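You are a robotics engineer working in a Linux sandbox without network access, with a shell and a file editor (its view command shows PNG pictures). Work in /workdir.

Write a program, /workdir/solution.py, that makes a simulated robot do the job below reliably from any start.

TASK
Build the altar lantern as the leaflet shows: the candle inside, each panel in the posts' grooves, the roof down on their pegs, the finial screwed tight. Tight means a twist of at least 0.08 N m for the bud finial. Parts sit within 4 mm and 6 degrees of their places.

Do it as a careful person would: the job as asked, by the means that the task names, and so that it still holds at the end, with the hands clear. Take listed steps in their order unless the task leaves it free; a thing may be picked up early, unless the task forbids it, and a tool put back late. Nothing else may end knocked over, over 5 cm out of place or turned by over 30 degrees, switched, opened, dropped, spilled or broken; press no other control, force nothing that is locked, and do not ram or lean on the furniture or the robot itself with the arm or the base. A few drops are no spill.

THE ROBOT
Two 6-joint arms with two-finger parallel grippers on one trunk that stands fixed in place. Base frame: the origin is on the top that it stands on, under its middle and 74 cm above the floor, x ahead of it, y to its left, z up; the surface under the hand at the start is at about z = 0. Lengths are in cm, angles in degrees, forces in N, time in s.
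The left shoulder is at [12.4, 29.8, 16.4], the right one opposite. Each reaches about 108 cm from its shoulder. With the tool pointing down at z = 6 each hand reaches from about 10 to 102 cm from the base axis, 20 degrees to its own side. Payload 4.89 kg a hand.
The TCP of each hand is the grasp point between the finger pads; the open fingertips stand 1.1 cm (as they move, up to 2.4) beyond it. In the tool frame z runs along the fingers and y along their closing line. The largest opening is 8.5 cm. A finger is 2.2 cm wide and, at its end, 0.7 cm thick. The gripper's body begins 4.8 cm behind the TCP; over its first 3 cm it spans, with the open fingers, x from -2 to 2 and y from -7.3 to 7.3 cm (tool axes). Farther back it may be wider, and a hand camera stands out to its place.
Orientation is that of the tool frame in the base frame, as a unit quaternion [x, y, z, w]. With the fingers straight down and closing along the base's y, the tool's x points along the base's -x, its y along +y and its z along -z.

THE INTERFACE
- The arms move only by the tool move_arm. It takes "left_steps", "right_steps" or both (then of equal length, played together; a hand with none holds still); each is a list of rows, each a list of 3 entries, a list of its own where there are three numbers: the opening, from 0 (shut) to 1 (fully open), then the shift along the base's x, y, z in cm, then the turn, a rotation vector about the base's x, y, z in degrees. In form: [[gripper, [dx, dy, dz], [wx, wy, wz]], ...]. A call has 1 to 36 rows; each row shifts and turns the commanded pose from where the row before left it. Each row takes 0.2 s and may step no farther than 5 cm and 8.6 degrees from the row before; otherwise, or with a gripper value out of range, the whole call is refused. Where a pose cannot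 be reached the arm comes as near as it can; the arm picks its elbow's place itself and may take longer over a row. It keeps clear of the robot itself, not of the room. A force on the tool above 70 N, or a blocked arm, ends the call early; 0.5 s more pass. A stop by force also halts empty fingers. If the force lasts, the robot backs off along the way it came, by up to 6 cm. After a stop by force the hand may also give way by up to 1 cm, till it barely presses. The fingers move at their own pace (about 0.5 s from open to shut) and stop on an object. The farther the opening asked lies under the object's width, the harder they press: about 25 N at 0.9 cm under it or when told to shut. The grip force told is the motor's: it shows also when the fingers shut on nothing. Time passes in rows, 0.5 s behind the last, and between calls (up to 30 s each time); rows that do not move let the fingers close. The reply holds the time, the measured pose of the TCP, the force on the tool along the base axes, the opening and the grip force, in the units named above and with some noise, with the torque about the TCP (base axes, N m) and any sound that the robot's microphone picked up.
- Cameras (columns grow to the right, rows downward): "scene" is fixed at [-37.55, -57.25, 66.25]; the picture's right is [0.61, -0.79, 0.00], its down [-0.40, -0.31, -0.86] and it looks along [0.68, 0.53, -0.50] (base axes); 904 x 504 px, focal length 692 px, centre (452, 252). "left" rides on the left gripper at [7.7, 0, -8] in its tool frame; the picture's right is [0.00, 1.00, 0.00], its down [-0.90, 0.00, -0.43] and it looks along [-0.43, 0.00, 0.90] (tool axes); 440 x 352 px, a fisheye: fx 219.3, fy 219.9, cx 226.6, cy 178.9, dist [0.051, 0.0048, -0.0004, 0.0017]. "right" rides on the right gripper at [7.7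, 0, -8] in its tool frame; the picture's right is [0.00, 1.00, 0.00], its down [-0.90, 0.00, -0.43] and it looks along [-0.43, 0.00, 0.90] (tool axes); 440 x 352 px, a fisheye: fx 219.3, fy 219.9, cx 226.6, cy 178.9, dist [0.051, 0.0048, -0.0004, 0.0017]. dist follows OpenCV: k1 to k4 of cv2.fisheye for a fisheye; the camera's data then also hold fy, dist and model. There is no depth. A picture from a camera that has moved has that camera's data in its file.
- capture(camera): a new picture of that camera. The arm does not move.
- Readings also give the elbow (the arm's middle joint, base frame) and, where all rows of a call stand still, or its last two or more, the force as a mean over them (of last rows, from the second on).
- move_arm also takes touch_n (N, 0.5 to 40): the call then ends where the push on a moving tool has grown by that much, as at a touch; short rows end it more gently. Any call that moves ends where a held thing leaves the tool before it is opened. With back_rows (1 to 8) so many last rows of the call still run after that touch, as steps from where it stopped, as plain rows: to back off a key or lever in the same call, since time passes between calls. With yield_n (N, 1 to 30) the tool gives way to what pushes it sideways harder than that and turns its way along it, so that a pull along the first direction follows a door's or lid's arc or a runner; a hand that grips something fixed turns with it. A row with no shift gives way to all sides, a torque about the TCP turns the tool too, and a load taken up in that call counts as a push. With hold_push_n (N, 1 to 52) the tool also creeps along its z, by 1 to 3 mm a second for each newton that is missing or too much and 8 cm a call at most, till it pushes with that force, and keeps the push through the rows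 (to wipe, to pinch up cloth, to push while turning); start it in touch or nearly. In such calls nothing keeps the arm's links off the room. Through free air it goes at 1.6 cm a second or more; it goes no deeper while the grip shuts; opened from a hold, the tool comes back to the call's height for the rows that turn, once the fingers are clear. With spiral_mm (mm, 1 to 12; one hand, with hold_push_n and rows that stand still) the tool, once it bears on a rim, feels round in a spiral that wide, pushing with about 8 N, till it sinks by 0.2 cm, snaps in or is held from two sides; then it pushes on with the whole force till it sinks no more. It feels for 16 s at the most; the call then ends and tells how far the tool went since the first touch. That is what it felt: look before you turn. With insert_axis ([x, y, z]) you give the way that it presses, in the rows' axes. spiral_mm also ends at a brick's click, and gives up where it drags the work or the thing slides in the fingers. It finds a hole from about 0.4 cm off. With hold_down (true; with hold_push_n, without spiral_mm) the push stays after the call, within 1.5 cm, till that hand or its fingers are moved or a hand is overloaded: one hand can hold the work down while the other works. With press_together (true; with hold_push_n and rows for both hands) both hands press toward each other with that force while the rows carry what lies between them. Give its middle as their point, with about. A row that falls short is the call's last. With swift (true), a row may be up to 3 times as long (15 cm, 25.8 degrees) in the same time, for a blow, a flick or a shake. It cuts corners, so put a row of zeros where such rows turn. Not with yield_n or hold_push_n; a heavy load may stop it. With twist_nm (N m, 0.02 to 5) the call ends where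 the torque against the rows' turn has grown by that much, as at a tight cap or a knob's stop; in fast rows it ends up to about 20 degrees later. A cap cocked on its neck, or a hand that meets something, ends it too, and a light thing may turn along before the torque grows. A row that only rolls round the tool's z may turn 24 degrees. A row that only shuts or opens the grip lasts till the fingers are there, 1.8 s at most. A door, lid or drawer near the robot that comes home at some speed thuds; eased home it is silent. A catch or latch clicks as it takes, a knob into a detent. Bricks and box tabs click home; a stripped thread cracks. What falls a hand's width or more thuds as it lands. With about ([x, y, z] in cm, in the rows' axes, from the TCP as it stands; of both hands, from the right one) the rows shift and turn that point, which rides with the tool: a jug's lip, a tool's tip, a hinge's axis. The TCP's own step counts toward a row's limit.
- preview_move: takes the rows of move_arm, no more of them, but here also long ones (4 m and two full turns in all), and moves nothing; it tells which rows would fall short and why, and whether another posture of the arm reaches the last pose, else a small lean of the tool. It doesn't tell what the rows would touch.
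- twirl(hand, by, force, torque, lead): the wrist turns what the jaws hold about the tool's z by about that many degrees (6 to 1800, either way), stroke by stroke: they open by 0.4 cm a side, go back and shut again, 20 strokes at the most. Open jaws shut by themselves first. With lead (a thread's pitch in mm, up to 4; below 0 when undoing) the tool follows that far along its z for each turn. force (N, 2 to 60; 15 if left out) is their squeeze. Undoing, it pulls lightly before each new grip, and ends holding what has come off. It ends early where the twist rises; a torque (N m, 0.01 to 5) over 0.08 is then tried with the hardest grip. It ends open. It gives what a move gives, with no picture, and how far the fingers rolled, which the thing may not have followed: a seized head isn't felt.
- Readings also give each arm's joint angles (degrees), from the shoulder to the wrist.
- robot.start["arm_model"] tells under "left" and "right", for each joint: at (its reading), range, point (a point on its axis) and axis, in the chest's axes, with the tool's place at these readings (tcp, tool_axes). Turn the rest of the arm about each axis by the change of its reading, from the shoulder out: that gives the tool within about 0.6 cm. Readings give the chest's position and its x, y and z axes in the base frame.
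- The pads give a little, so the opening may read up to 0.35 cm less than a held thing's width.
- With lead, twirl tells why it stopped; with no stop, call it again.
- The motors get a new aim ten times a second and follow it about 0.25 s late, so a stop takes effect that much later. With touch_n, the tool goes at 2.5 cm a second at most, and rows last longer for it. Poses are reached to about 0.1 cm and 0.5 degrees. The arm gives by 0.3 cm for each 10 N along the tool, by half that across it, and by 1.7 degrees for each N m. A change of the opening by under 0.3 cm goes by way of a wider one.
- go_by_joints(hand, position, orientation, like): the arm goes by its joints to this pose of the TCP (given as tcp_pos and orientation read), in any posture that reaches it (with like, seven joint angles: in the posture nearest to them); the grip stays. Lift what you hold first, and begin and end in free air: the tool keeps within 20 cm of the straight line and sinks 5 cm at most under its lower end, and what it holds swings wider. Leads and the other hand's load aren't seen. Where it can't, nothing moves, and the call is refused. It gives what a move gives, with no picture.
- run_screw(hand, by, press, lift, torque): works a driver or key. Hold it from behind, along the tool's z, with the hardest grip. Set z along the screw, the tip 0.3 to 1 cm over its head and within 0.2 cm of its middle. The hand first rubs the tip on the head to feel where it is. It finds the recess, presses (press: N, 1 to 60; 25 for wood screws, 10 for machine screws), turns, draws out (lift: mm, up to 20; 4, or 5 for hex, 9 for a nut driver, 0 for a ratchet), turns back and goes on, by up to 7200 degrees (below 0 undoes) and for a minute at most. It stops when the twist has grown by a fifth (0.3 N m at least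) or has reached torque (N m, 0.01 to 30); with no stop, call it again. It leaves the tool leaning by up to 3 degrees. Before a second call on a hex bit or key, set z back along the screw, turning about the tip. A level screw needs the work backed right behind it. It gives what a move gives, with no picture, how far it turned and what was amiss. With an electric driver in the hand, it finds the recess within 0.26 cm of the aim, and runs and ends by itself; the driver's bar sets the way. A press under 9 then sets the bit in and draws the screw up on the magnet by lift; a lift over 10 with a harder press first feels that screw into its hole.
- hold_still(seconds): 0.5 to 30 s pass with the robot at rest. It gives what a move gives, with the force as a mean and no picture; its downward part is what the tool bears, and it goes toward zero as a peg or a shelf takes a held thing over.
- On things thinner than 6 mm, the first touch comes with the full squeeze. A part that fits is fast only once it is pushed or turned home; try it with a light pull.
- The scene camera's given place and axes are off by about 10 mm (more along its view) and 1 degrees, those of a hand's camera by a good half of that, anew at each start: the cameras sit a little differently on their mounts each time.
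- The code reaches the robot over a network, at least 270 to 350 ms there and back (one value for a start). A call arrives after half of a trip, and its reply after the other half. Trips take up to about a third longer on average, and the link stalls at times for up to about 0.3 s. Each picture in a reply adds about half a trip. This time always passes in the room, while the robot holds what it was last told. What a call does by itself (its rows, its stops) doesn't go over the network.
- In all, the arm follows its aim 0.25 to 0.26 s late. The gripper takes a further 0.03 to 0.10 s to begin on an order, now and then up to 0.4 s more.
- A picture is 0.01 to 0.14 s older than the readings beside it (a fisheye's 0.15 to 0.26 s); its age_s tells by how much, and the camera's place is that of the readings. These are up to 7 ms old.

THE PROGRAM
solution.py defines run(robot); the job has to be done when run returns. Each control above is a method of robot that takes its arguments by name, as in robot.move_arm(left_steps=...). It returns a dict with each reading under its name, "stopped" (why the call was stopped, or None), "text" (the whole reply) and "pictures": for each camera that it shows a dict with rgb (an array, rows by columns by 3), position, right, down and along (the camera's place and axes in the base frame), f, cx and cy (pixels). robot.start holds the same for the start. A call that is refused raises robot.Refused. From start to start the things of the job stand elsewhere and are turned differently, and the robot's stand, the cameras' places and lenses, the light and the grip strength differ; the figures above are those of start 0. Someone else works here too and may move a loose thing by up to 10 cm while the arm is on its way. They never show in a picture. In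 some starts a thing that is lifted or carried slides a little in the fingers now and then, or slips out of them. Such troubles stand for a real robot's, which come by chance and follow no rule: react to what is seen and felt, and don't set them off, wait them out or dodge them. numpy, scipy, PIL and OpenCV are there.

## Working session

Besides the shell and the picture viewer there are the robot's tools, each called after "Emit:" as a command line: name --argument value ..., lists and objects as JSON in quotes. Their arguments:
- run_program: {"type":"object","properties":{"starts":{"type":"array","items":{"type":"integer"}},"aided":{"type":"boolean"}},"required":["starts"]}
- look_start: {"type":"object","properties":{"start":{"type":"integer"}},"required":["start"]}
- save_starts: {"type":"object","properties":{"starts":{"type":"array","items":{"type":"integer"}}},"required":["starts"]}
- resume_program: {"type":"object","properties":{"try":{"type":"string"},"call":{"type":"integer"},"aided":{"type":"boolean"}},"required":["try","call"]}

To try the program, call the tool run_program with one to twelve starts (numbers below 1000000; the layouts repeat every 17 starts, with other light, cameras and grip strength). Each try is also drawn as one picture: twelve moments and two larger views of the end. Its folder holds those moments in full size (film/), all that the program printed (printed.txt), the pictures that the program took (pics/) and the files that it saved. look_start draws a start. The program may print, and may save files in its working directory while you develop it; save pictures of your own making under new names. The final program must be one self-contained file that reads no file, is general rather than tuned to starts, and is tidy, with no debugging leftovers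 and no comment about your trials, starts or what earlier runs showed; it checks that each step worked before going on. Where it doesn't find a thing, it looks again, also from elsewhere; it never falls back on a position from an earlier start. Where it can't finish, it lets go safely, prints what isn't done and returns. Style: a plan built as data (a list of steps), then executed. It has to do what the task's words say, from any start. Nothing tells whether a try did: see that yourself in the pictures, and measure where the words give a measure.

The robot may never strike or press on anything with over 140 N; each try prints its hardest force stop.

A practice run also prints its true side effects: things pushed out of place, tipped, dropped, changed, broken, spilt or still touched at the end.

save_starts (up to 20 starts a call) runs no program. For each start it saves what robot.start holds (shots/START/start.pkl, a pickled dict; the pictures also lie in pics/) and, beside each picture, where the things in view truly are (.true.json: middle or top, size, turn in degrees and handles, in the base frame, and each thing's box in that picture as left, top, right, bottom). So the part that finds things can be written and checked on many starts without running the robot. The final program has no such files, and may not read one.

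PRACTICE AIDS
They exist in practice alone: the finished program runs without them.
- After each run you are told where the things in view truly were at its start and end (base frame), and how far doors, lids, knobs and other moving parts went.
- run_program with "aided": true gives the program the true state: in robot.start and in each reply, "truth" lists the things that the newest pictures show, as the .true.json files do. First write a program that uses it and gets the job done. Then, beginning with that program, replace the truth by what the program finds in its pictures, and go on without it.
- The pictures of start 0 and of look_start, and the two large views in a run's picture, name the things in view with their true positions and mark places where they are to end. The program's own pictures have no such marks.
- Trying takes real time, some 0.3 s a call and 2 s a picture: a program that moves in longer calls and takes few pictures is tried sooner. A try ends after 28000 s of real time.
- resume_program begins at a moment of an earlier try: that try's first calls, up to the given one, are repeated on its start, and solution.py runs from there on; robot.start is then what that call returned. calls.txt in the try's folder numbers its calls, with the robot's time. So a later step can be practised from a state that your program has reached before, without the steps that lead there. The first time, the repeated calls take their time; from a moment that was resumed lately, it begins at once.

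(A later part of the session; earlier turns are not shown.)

View /workdir/view/a.png

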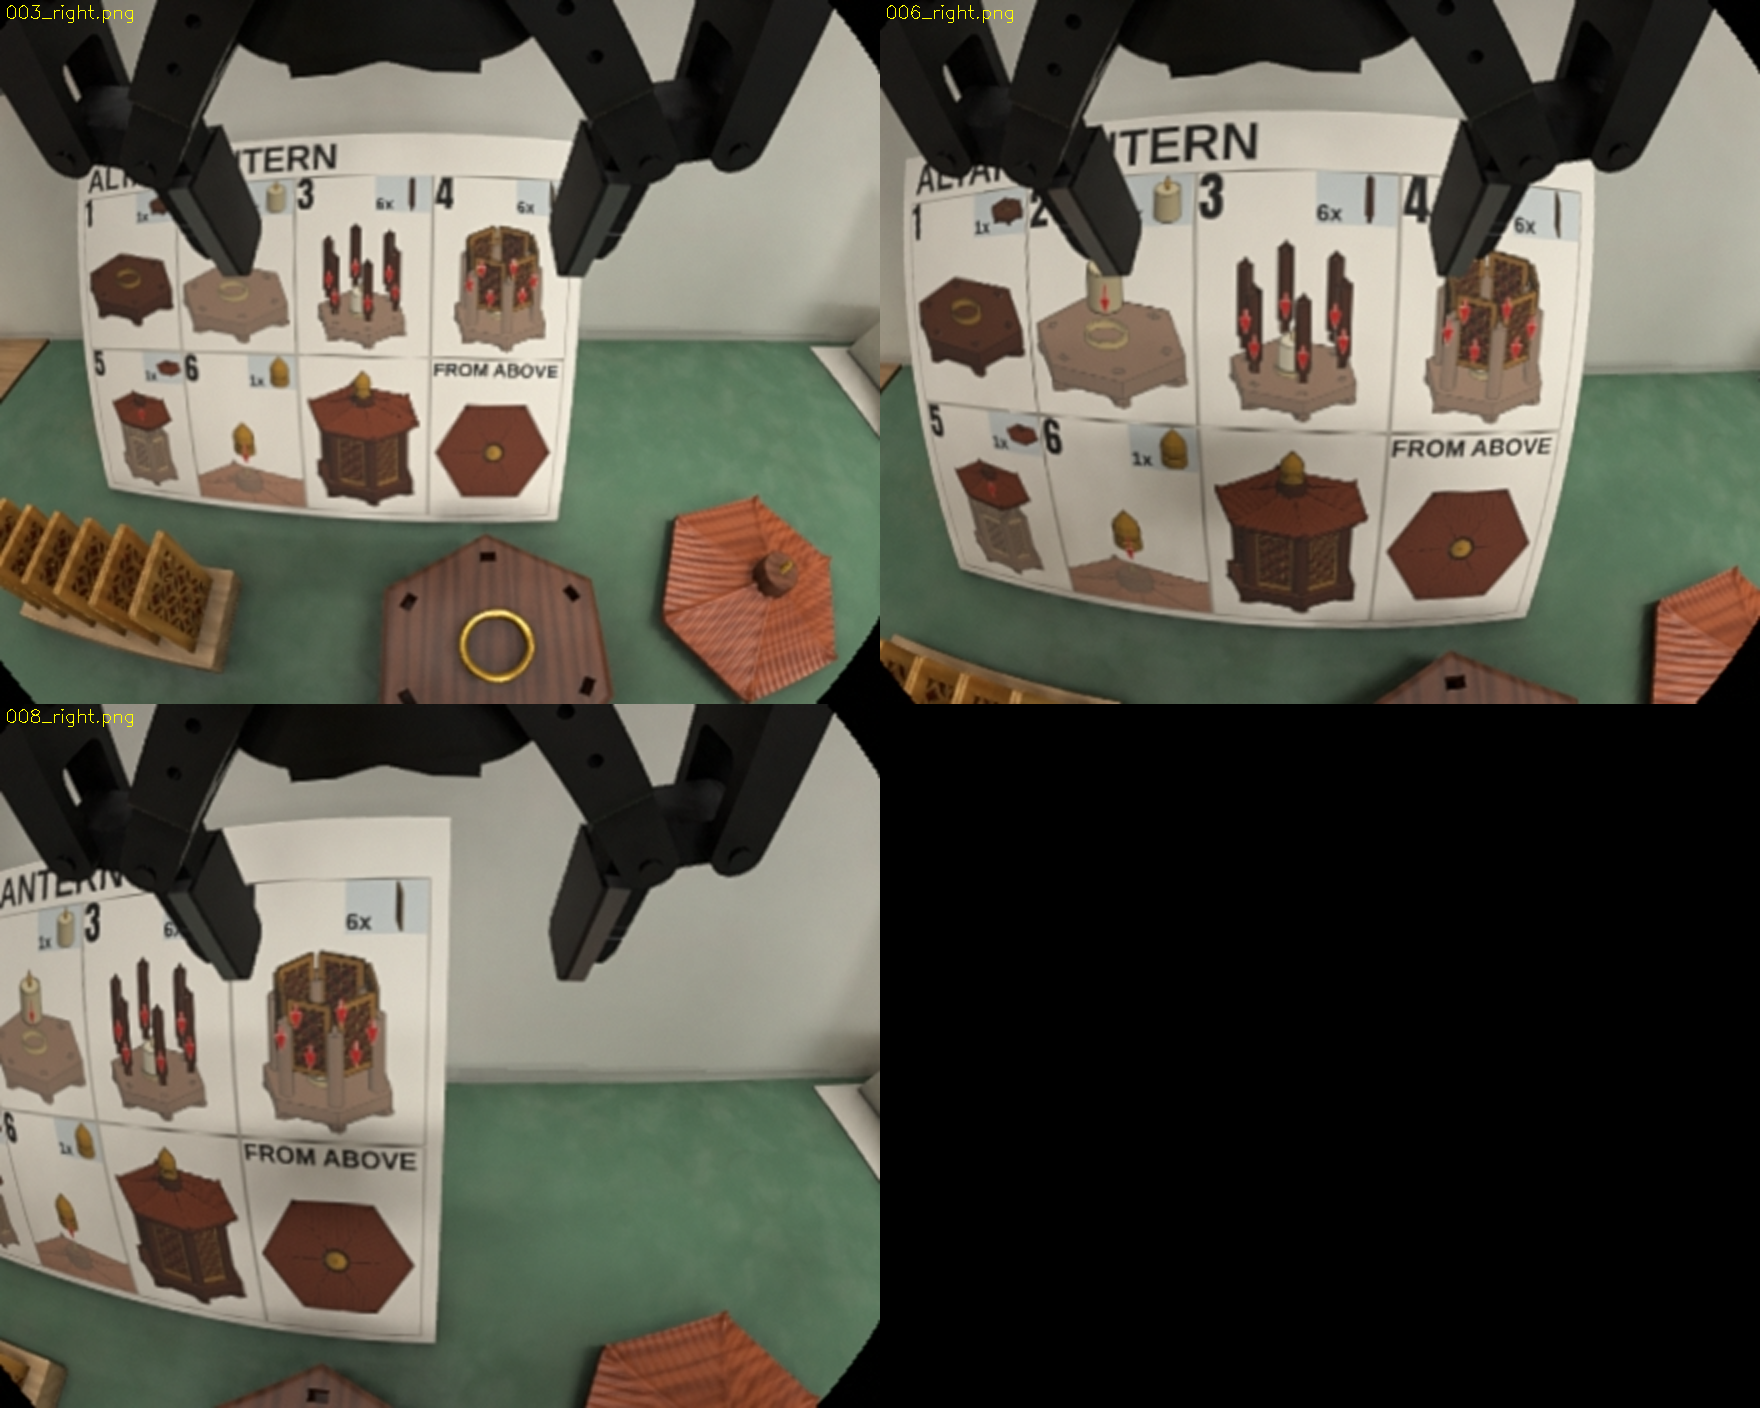

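View /workdir/view/b.png

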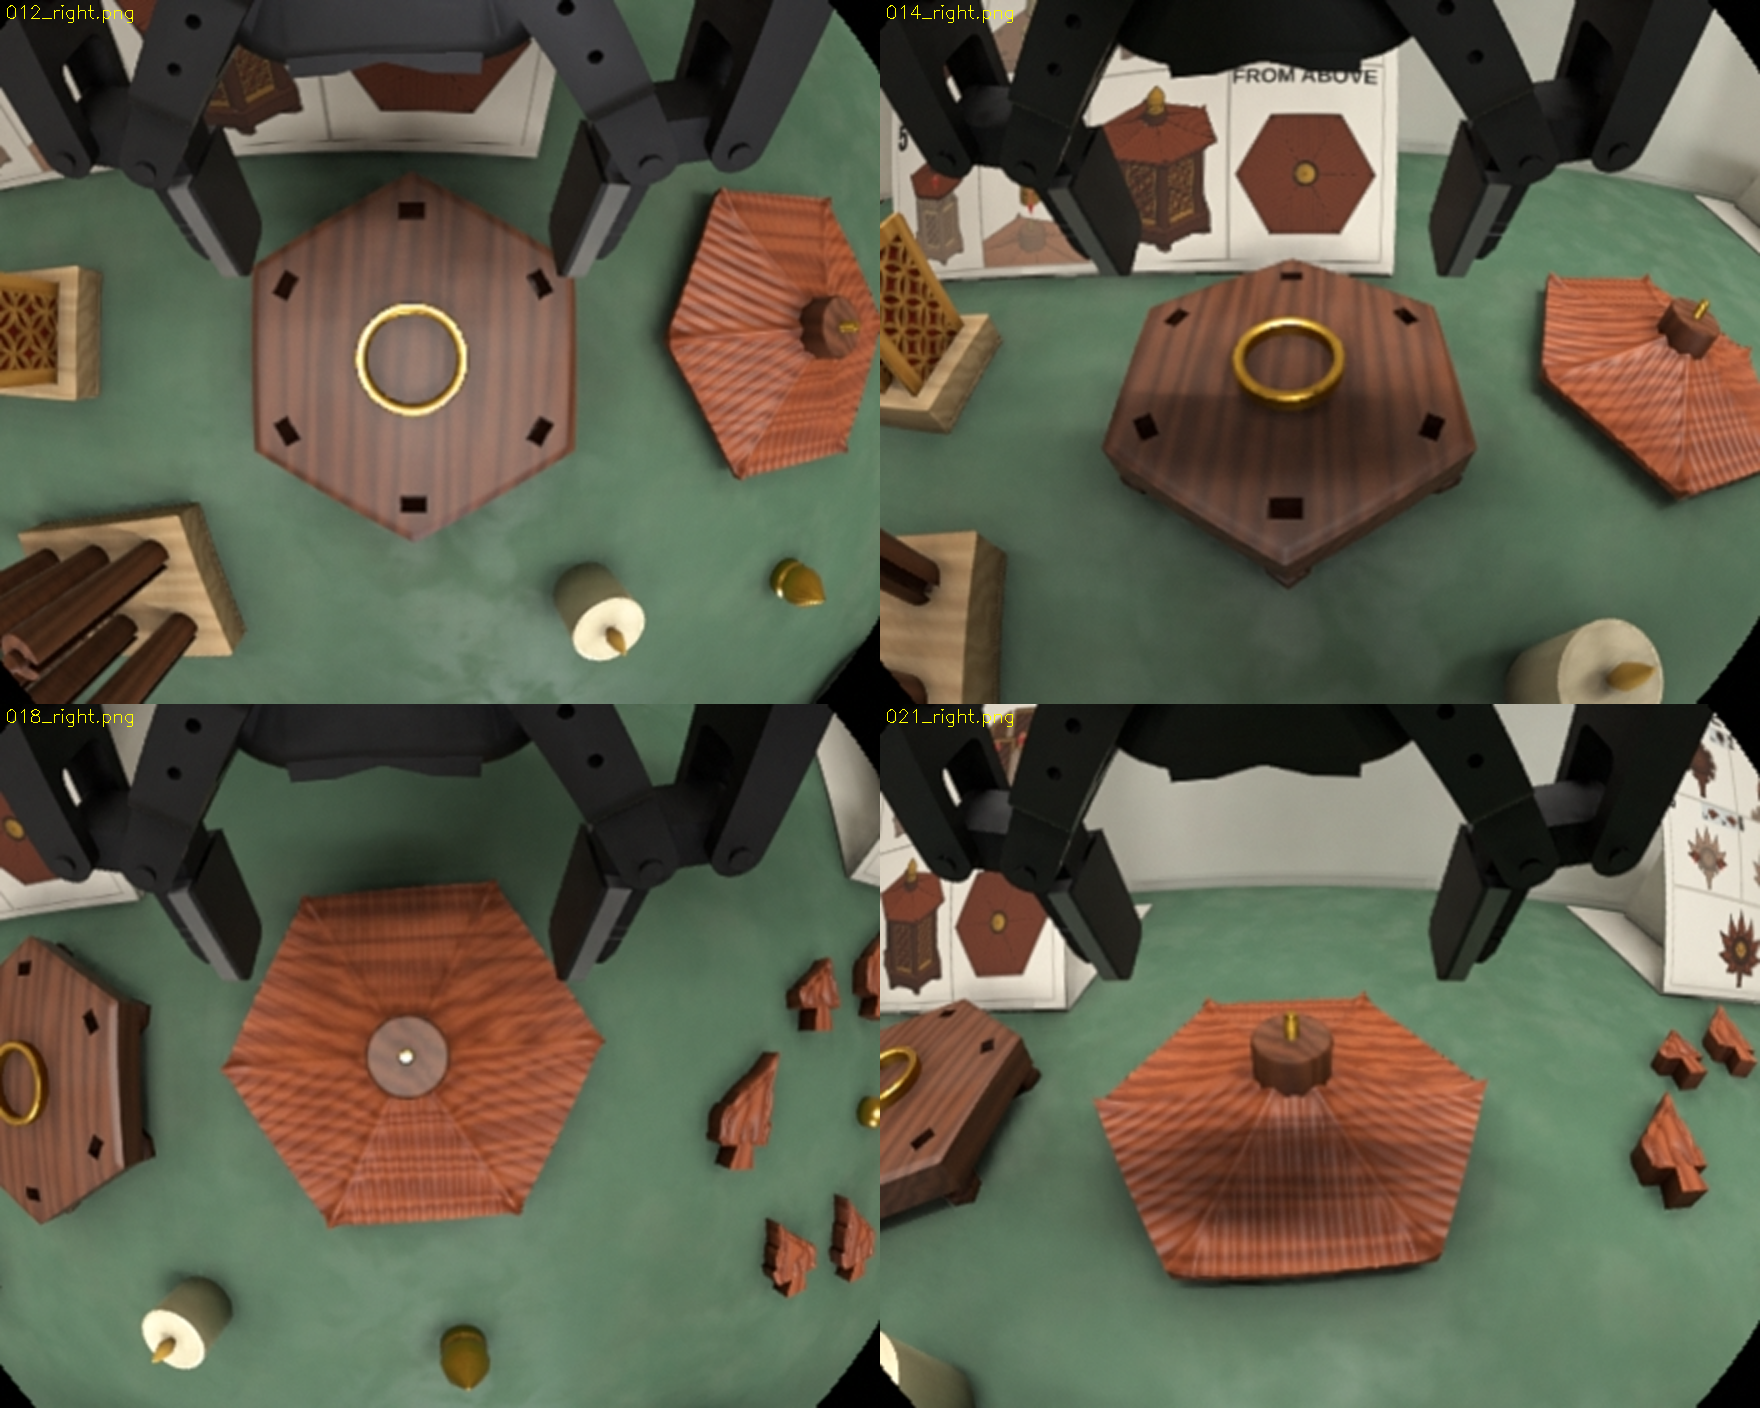

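View /workdir/view/c.png

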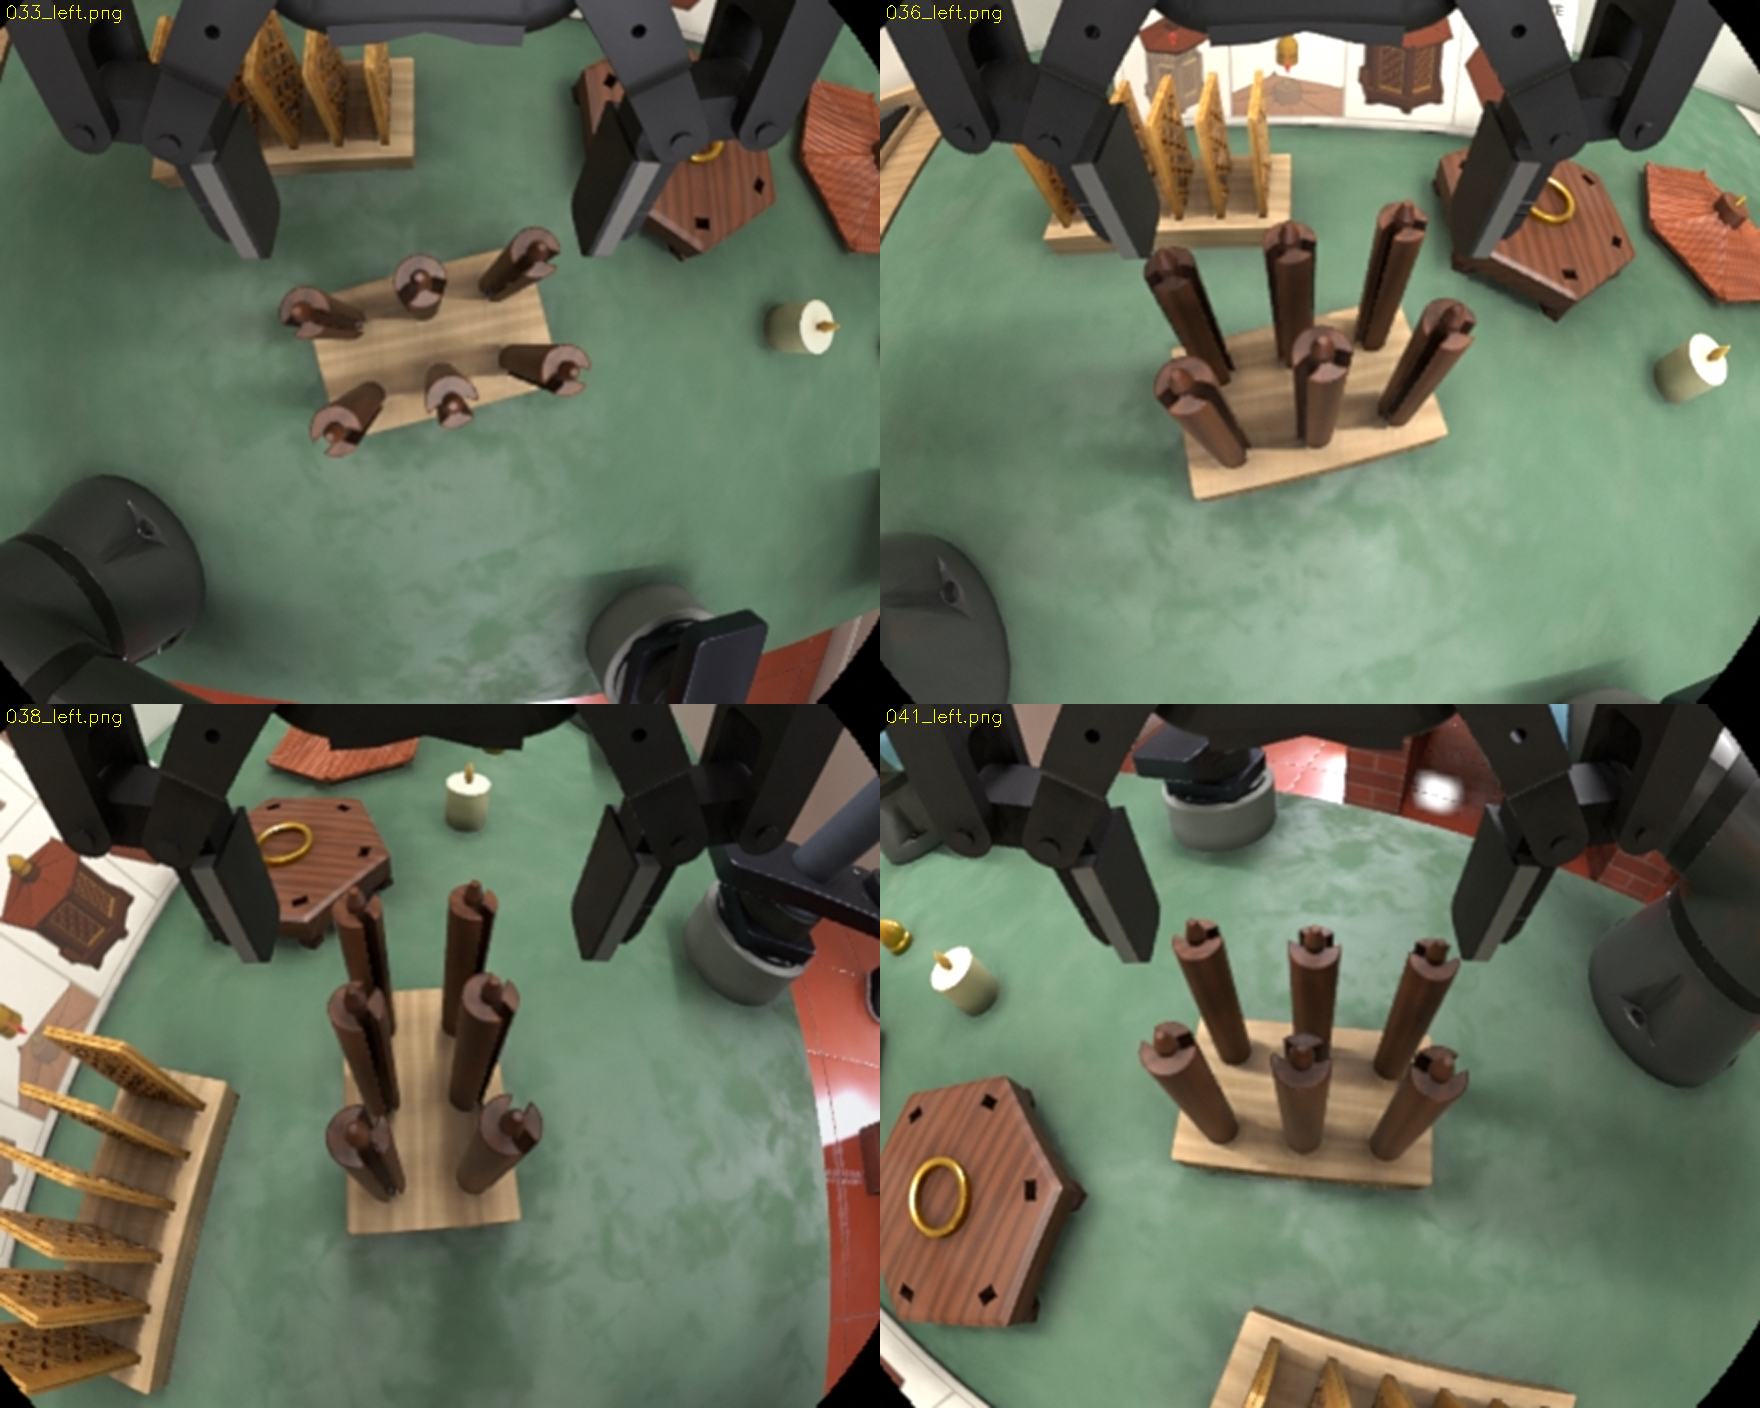

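View /workdir/view/d.png

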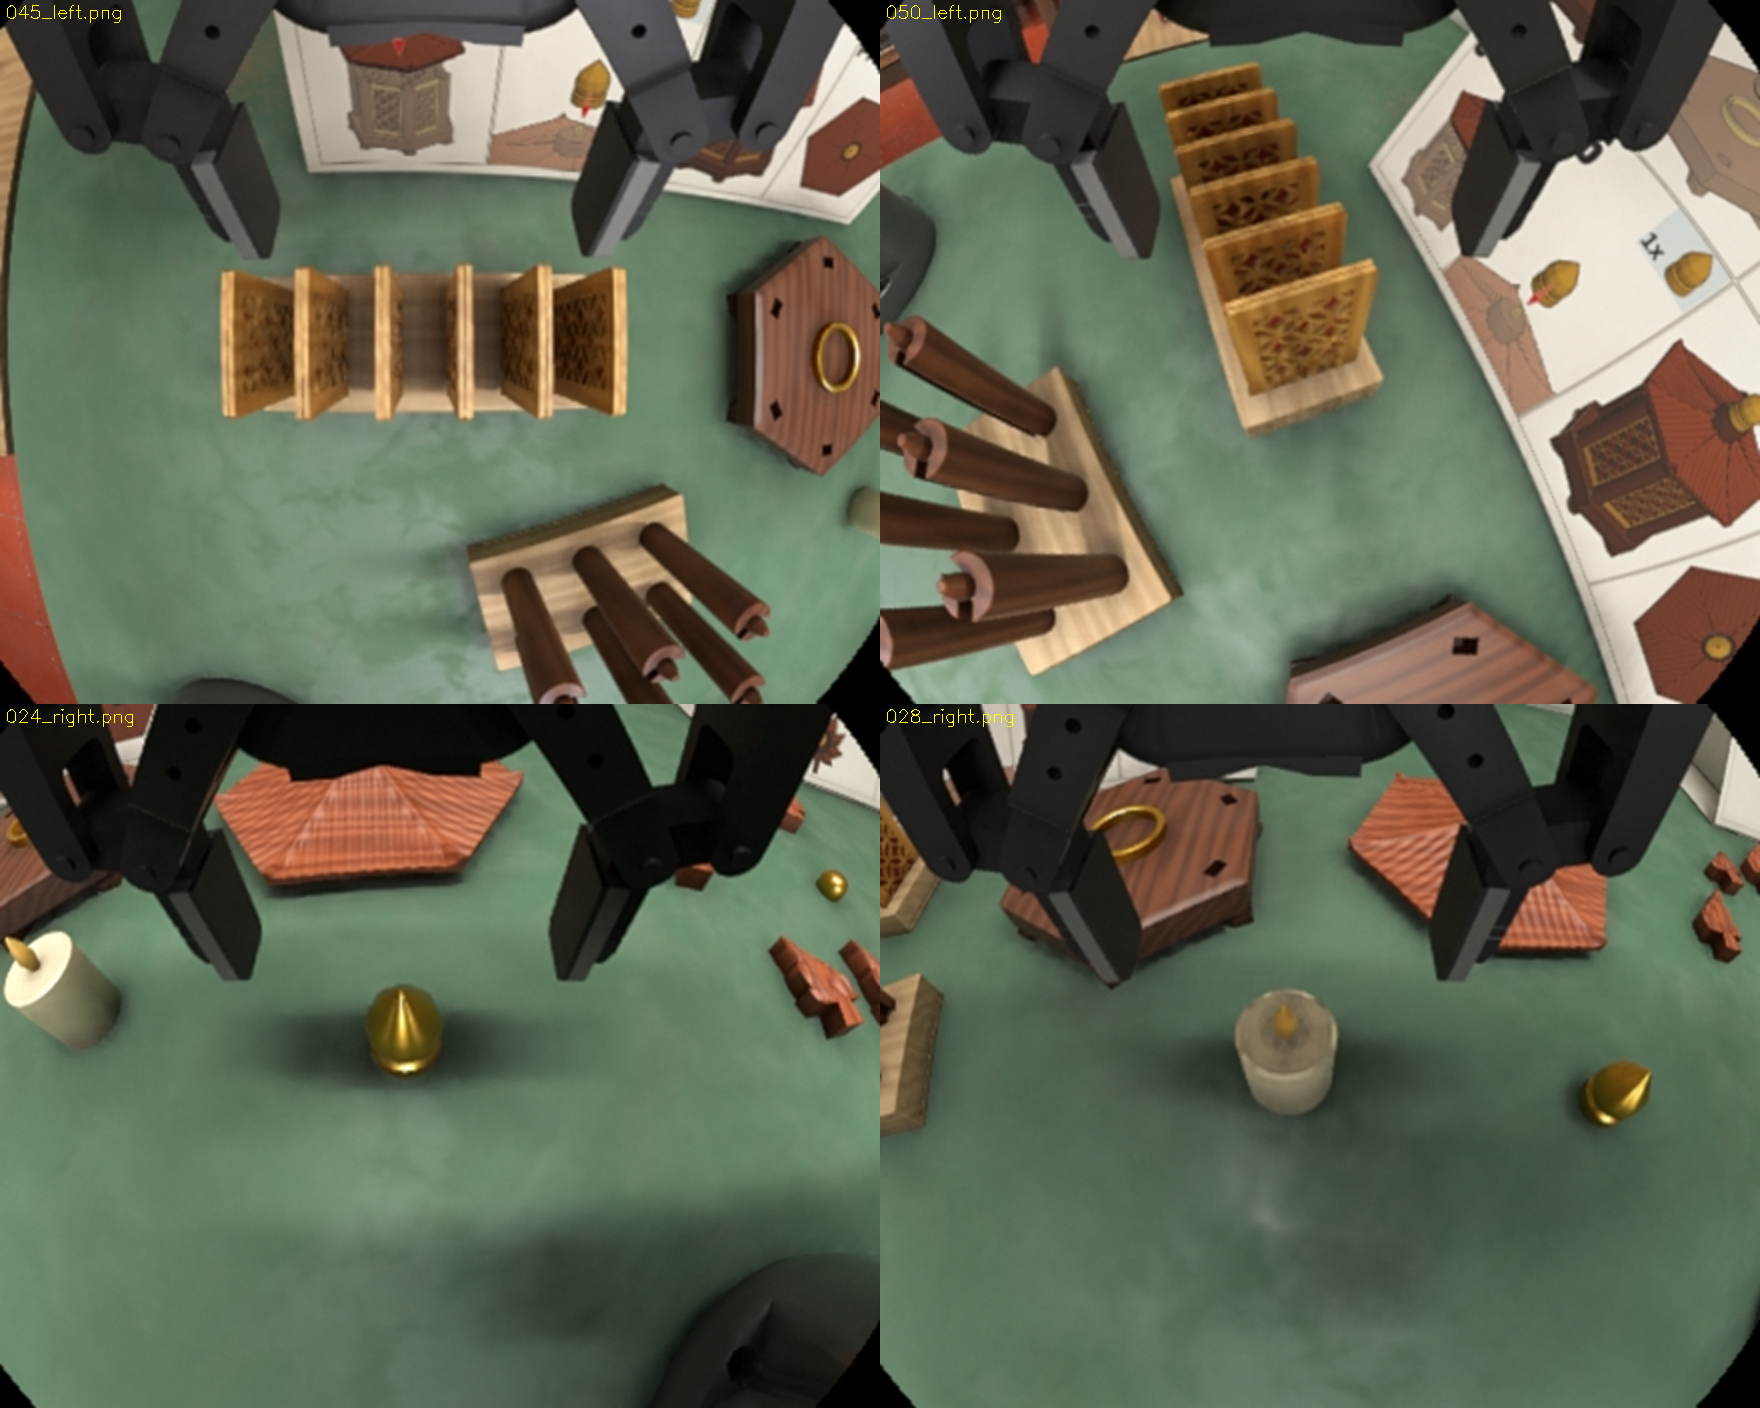

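```bash
cd /workdir; cat > dev.py <<'E'
import numpy as np, pickle, time, os
from scipy.spatial.transform import Rotation as Rot
np.set_printoptions(precision=2, suppress=True, linewidth=200)
DOWN = Rot.from_quat([0, 1, 0, 0])
def yawed(yaw, pitch=0):
    return Rot.from_euler('z', yaw, degrees=True) * Rot.from_euler('y', -pitch, degrees=True) * DOWN
OUT = []
def dump(): pickle.dump(OUT, open('explore.pkl', 'wb'))
class Arm:
    def __init__(s, robot, side):
        s.robot, s.side = robot, side
        s.take(robot.start); s.grip = 1.0; s.cp, s.cR = s.p.copy(), s.R
    def take(s, r):
        s.p = np.array(r[s.side + '_tcp_pos']); s.R = Rot.from_quat(r[s.side + '_orientation']); s.r = r
    def rep(s, tag):
        r = s.r; k = s.side + '_'
        print(f"{tag} {s.side} t={r['t']} p={s.p} err={s.p - s.cp} rot={np.degrees((s.R * s.cR.inv()).as_rotvec())} F={r[k + 'contact_force']} T={r[k + 'wrist_torque']} w={r[k + 'width']} g={r[k + 'gripper_force']} stop={r['stopped']}")
        extra = [l for l in r['text'].split('\n') if not l.startswith(('t:', 'left_', 'right_', 'chest', 'right joints', 'left joints'))]
        if extra: print('     ', extra)
    def go(s, p=None, R=None, grip=None, still=2, step=4, **kw):
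        R = s.cR if R is None else R
        p = s.cp if p is None else np.array(p, float)
        if grip is not None: s.grip = grip
        d = p - s.cp; w = np.degrees((R * s.cR.inv()).as_rotvec())
        n = int(max(1, np.ceil(np.linalg.norm(d) / step), np.ceil(np.linalg.norm(w) / 8)))
        rows = [[s.grip, list(d / n), list(w / n)]] * n + [[s.grip, [0, 0, 0], [0, 0, 0]]] * still
        r = s.robot.move_arm(**{s.side + '_steps': rows}, **kw)
        s.take(r); s.cp, s.cR = p.copy(), R
        s.rep('go')
        return r
    def rebase(s): s.cp, s.cR = s.p.copy(), s.R
    def wait(s, t=0.5):
        s.take(s.robot.hold_still(seconds=t)); s.rep('hold')
    def snap(s, tag, cam=None):
        r = s.robot.capture(camera=cam or s.side)
        OUT.append((tag, cam or s.side, r, s.r)); dump()
        return r
    def cam_at(s, target, dist, yaw, tilt, **kw):
        Rr = yawed(yaw, tilt - 25.5)
        c = np.array(target) - dist * Rr.apply([-0.431, 0, 0.902])
        return s.go(c - Rr.apply([7.7, 0, -8]), Rr, **kw)
def truth(r):
    T = {}
    for t in r['truth']: T.setdefault(t['name'], []).append(t)
    return T
E
cat > exp.py <<'E'
def run(robot):
    T = truth(robot.start)
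    L, R = Arm(robot, 'left'), Arm(robot, 'right')
    b = np.array(T['lantern base'][0]['centre']); b[2] = 4
    R.go([35, -5, 30], still=0); R.wait(); R.wait(); R.go(); R.go(); R.go([35.05, -5, 30], still=0); R.go([35.1, -5, 30], still=0);R.wait()
    for a in (R, L):
        if a is L: a.go([35, 10, 30])
        for yaw, tilt, dist, off in [(0, 25.5, 22, (0, 0)), (60, 25.5, 22, (0, 0)), (120, 25.5, 22, (0, 0)), (60, 25.5, 30, (0, 8)), (-30, 25.5, 28, (3, -8)), (-90, 25.5, 22, (0, 0)), (-45, 5, 19, (0, 0)), (0, 45, 22, (0, 0)), (0, 25.5, 17, (-3, 0)), (0, 0, 25, (-9, 0))]:
            if a is L: yaw = -yaw
            a.cam_at(b + [*off, 0], dist, yaw, tilt, still=0); a.wait(); r = a.snap('cal')
        print(r['taken'], r['text'])
        if a is R: a.go([35, -5, 30], yawed(0)); a.go([40, -25, 30])
    L.go([35, 10, 30], yawed(0))
    t = T['lantern post']; t = min(t, key=lambda t: t['centre'][1]); print(t)
    c = np.array(t['centre'])
    L.go([c[0], c[1], 20], yawed(t['yaw']), grip=0.42)
    L.go([c[0], c[1], 16]); L.snap('abovepost')
    L.go([c[0], c[1], 11.0]); L.snap('atpost')
    L.go(grip=0.0); L.wait(); L.snap('grip')
    L.go([c[0], c[1], 11.5], step=0.25); L.wait()
    L.go([c[0], c[1], 14], step=0.5); L.wait()
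    L.go([c[0], c[1], 26]); L.wait()
    L.go([30, 0, 30], yawed(0)); L.wait(); L.snap('held')
    R.go([30, -25, 20], yawed(90))
    R.cam_at([30, 0, 21], 14, 90, 90, still=0) if False else None
    Rr = yawed(90, 50)
    R.go([30, -16, 18], Rr); R.go([30, -7, 17], Rr); R.wait(); R.snap('tenon')
    L.go(R=yawed(90)); L.wait(); R.snap('tenon')
    L.go(R=yawed(0)); L.go(R=yawed(-90)); L.wait(); R.snap('tenon')
    L.go(R=yawed(0)); 
    R.go([30, -20, 22], Rr); R.go([35, -28, 28], yawed(0))
    dump()
E
cat dev.py exp.py > solution.py
```

```text
(no output)
```

Emit:
run_program --starts '[4]' --aided true

```text
start 4: the program ran to its end; ended at 164 s after 104 calls; force stops 0; side effects: lan post4 is still touched; picture: runs/004_start4/film.png
truly, at the start (base frame, cm): lantern base middle [38.0, -1.2, 2.0], turned 1.0 degrees; battery candle middle [24.5, -11.0, 3.1], turned -25.0 degrees; lantern post middle [20.3, 20.7, 7.0], turned 14.0 degrees; pierced panel middle [39.2, 34.8, 5.4], turned 0.0 degrees; lantern post middle [24.8, 21.8, 7.0], turned 14.0 degrees; pierced panel middle [39.2, 31.8, 5.4], turned 0.0 degrees; lantern post middle [21.4, 16.3, 7.0], turned 14.0 degrees; pierced panel middle [39.2, 28.8, 5.4], turned 0.0 degrees; lantern post middle [25.9, 17.4, 7.0], turned 14.0 degrees; pierced panel middle [39.1, 25.8, 5.4], turned 0.0 degrees; lantern post middle [22.5, 12.0, 7.0], turned 14.0 degrees; pierced panel middle [39.1, 22.8, 5.4], turned 0.0 degrees; lantern post middle [27.0, 13.1, 7.0], turned 14.0 degrees; pierced panel middle [39.1, 19.8, 5.4], turned 0.0 degrees; lantern roof middle [39.6, -23.7, 3.2], turned -86.0 degrees; bud finial middle [22.9, -26.6, 2.1], turned -91.0 degrees
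truly, at the end (base frame, cm): lantern base middle [38.0, -1.2, 2.0], turned 1.0 degrees; battery candle middle [24.5, -11.0, 3.1], turned -25.0 degrees; lantern post middle [20.3, 20.7, 7.0], turned 14.0 degrees; pierced panel middle [39.2, 34.8, 5.4], turned 0.0 degrees; lantern post middle [24.8, 21.8, 7.0], turned 14.0 degrees; pierced panel middle [39.2, 31.8, 5.4], turned 0.0 degrees; lantern post middle [21.4, 16.4, 7.0], turned 14.0 degrees; pierced panel middle [39.2, 28.8, 5.4], turned 0.0 degrees; lantern post middle [25.9, 17.5, 7.0], turned 14.0 degrees; pierced panel middle [39.1, 25.8, 5.4], turned 0.0 degrees; lantern post middle [30.1, 0.0, 25.7], turned 0.0 degrees; pierced panel middle [39.1, 22.8, 5.4], turned 0.0 degrees; lantern post middle [26.9, 13.1, 7.0], turned 14.0 degrees; pierced panel middle [39.1, 19.8, 5.4], turned 0.0 degrees; lantern roof middle [39.6, -23.7, 3.2], turned -86.0 degrees; bud finial middle [22.9, -26.6, 2.1], turned -91.0 degrees
.7, 0.1, -1.1] T=[0.0, 0.0, -0.02] w=1.98 g=38.7 stop=None
go left t=124.3 p=[22.23 12.07 25.98] err=[-0.27  0.07 -0.02] rot=[-0.01  0.11  0.14] F=[-0.1, 0.5, -0.2] T=[-0.01, -0.02, -0.02] w=1.98 g=38.7 stop=None
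hold left t=125.7 p=[22.23 12.07 25.98] err=[-0.27  0.07 -0.02] rot=[-0.13  0.1   0.14] F=[0.3, -0.8, -0.4] T=[-0.01, -0.03, 0.01] w=1.98 g=38.7 stop=None
go left t=127.7 p=[29.8  -0.03 30.03] err=[-0.2  -0.03  0.03] rot=[-0.23 -0.11  0.  ] F=[0.4, -0.7, 0.3] T=[0.05, -0.03, 0.0] w=1.98 g=38.6 stop=None
hold left t=129.1 p=[29.79 -0.02 30.04] err=[-0.21 -0.02  0.04] rot=[-0.23 -0.11  0.  ] F=[-0.6, 0.2, -0.4] T=[-0.03, 0.0, -0.03] w=1.98 g=38.7 stop=None
go right t=133.3 p=[ 30.01 -24.85  20.07] err=[0.01 0.15 0.07] rot=[-0.08  0.08  0.08] F=[0.2, 0.4, 0.2] T=[-0.05, -0.01, -0.01] w=8.5 g=0.1 stop=None
go right t=135.9 p=[ 29.97 -15.79  18.05] err=[-0.03  0.21  0.05] rot=[ 0.01 -0.07  0.15] F=[0.1, 0.3, -0.5] T=[0.0, 0.02, -0.03] w=8.5 g=0.1 stop=None
go right t=137.8 p=[29.83 -6.94 17.04] err=[-0.17  0.06  0.04] rot=[-0.02 -0.03  0.25] F=[0.0, 0.2, -0.8] T=[0.0, 0.04, -0.02] w=8.5 g=0.1 stop=None
hold right t=139.2 p=[29.83 -6.94 17.04] err=[-0.17  0.06  0.04] rot=[-0.02 -0.03  0.25] F=[0.4, -0.8, -0.8] T=[0.0, -0.01, -0.03] w=8.5 g=0.0 stop=None
go left t=143.4 p=[29.89 -0.01 30.02] err=[-0.11 -0.01  0.02] rot=[ 0.16 -0.   -0.08] F=[-0.2, -0.1, -0.3] T=[-0.01, 0.0, 0.0] w=1.98 g=38.4 stop=None
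hold left t=144.8 p=[29.89 -0.01 30.02] err=[-0.11 -0.01  0.02] rot=[ 0.16 -0.   -0.16] F=[0.3, 0.2, -0.1] T=[-0.03, -0.04, 0.04] w=1.98 g=38.8 stop=None
go left t=149.0 p=[29.87 -0.01 29.92] err=[-0.13 -0.01 -0.08] rot=[-0.11 -0.11  0.23] F=[0.4, -0.3, -0.7] T=[-0.02, -0.01, -0.02] w=1.98 g=38.9 stop=None
go left t=152.7 p=[29.76  0.05 30.01] err=[-0.24  0.05  0.01] rot=[-0.16  0.32  0.16] F=[-0.5, -0.4, 0.3] T=[-0.01, 0.01, 0.01] w=1.98 g=39.2 stop=None
hold left t=154.0 p=[29.76  0.05 30.01] err=[-0.24  0.05  0.01] rot=[-0.16  0.32  0.16] F=[-0.5, -0.2, -0.9] T=[-0.01, -0.02, -0.01] w=1.98 g=38.9 stop=None
go left t=158.3 p=[29.94  0.01 30.01] err=[-0.06  0.01  0.01] rot=[-0.11  0.   -0.34] F=[-0.2, -1.0, 0.4] T=[-0.01, 0.0, -0.02] w=1.98 g=39.0 stop=None
go right t=160.4 p=[ 29.95 -19.94  22.  ] err=[-0.05  0.06  0.  ] rot=[ 0.12 -0.03  0.25] F=[0.6, 0.0, -0.7] T=[-0.02, 0.03, 0.0] w=8.5 g=0.0 stop=None
go right t=164.3 p=[ 34.9  -27.9   28.02] err=[-0.1   0.1   0.02] rot=[-0.11 -0.11  0.23] F=[-0.1, -0.5, 0.9] T=[0.0, 0.0, 0.03] w=8.5 g=0.0 stop=None
```

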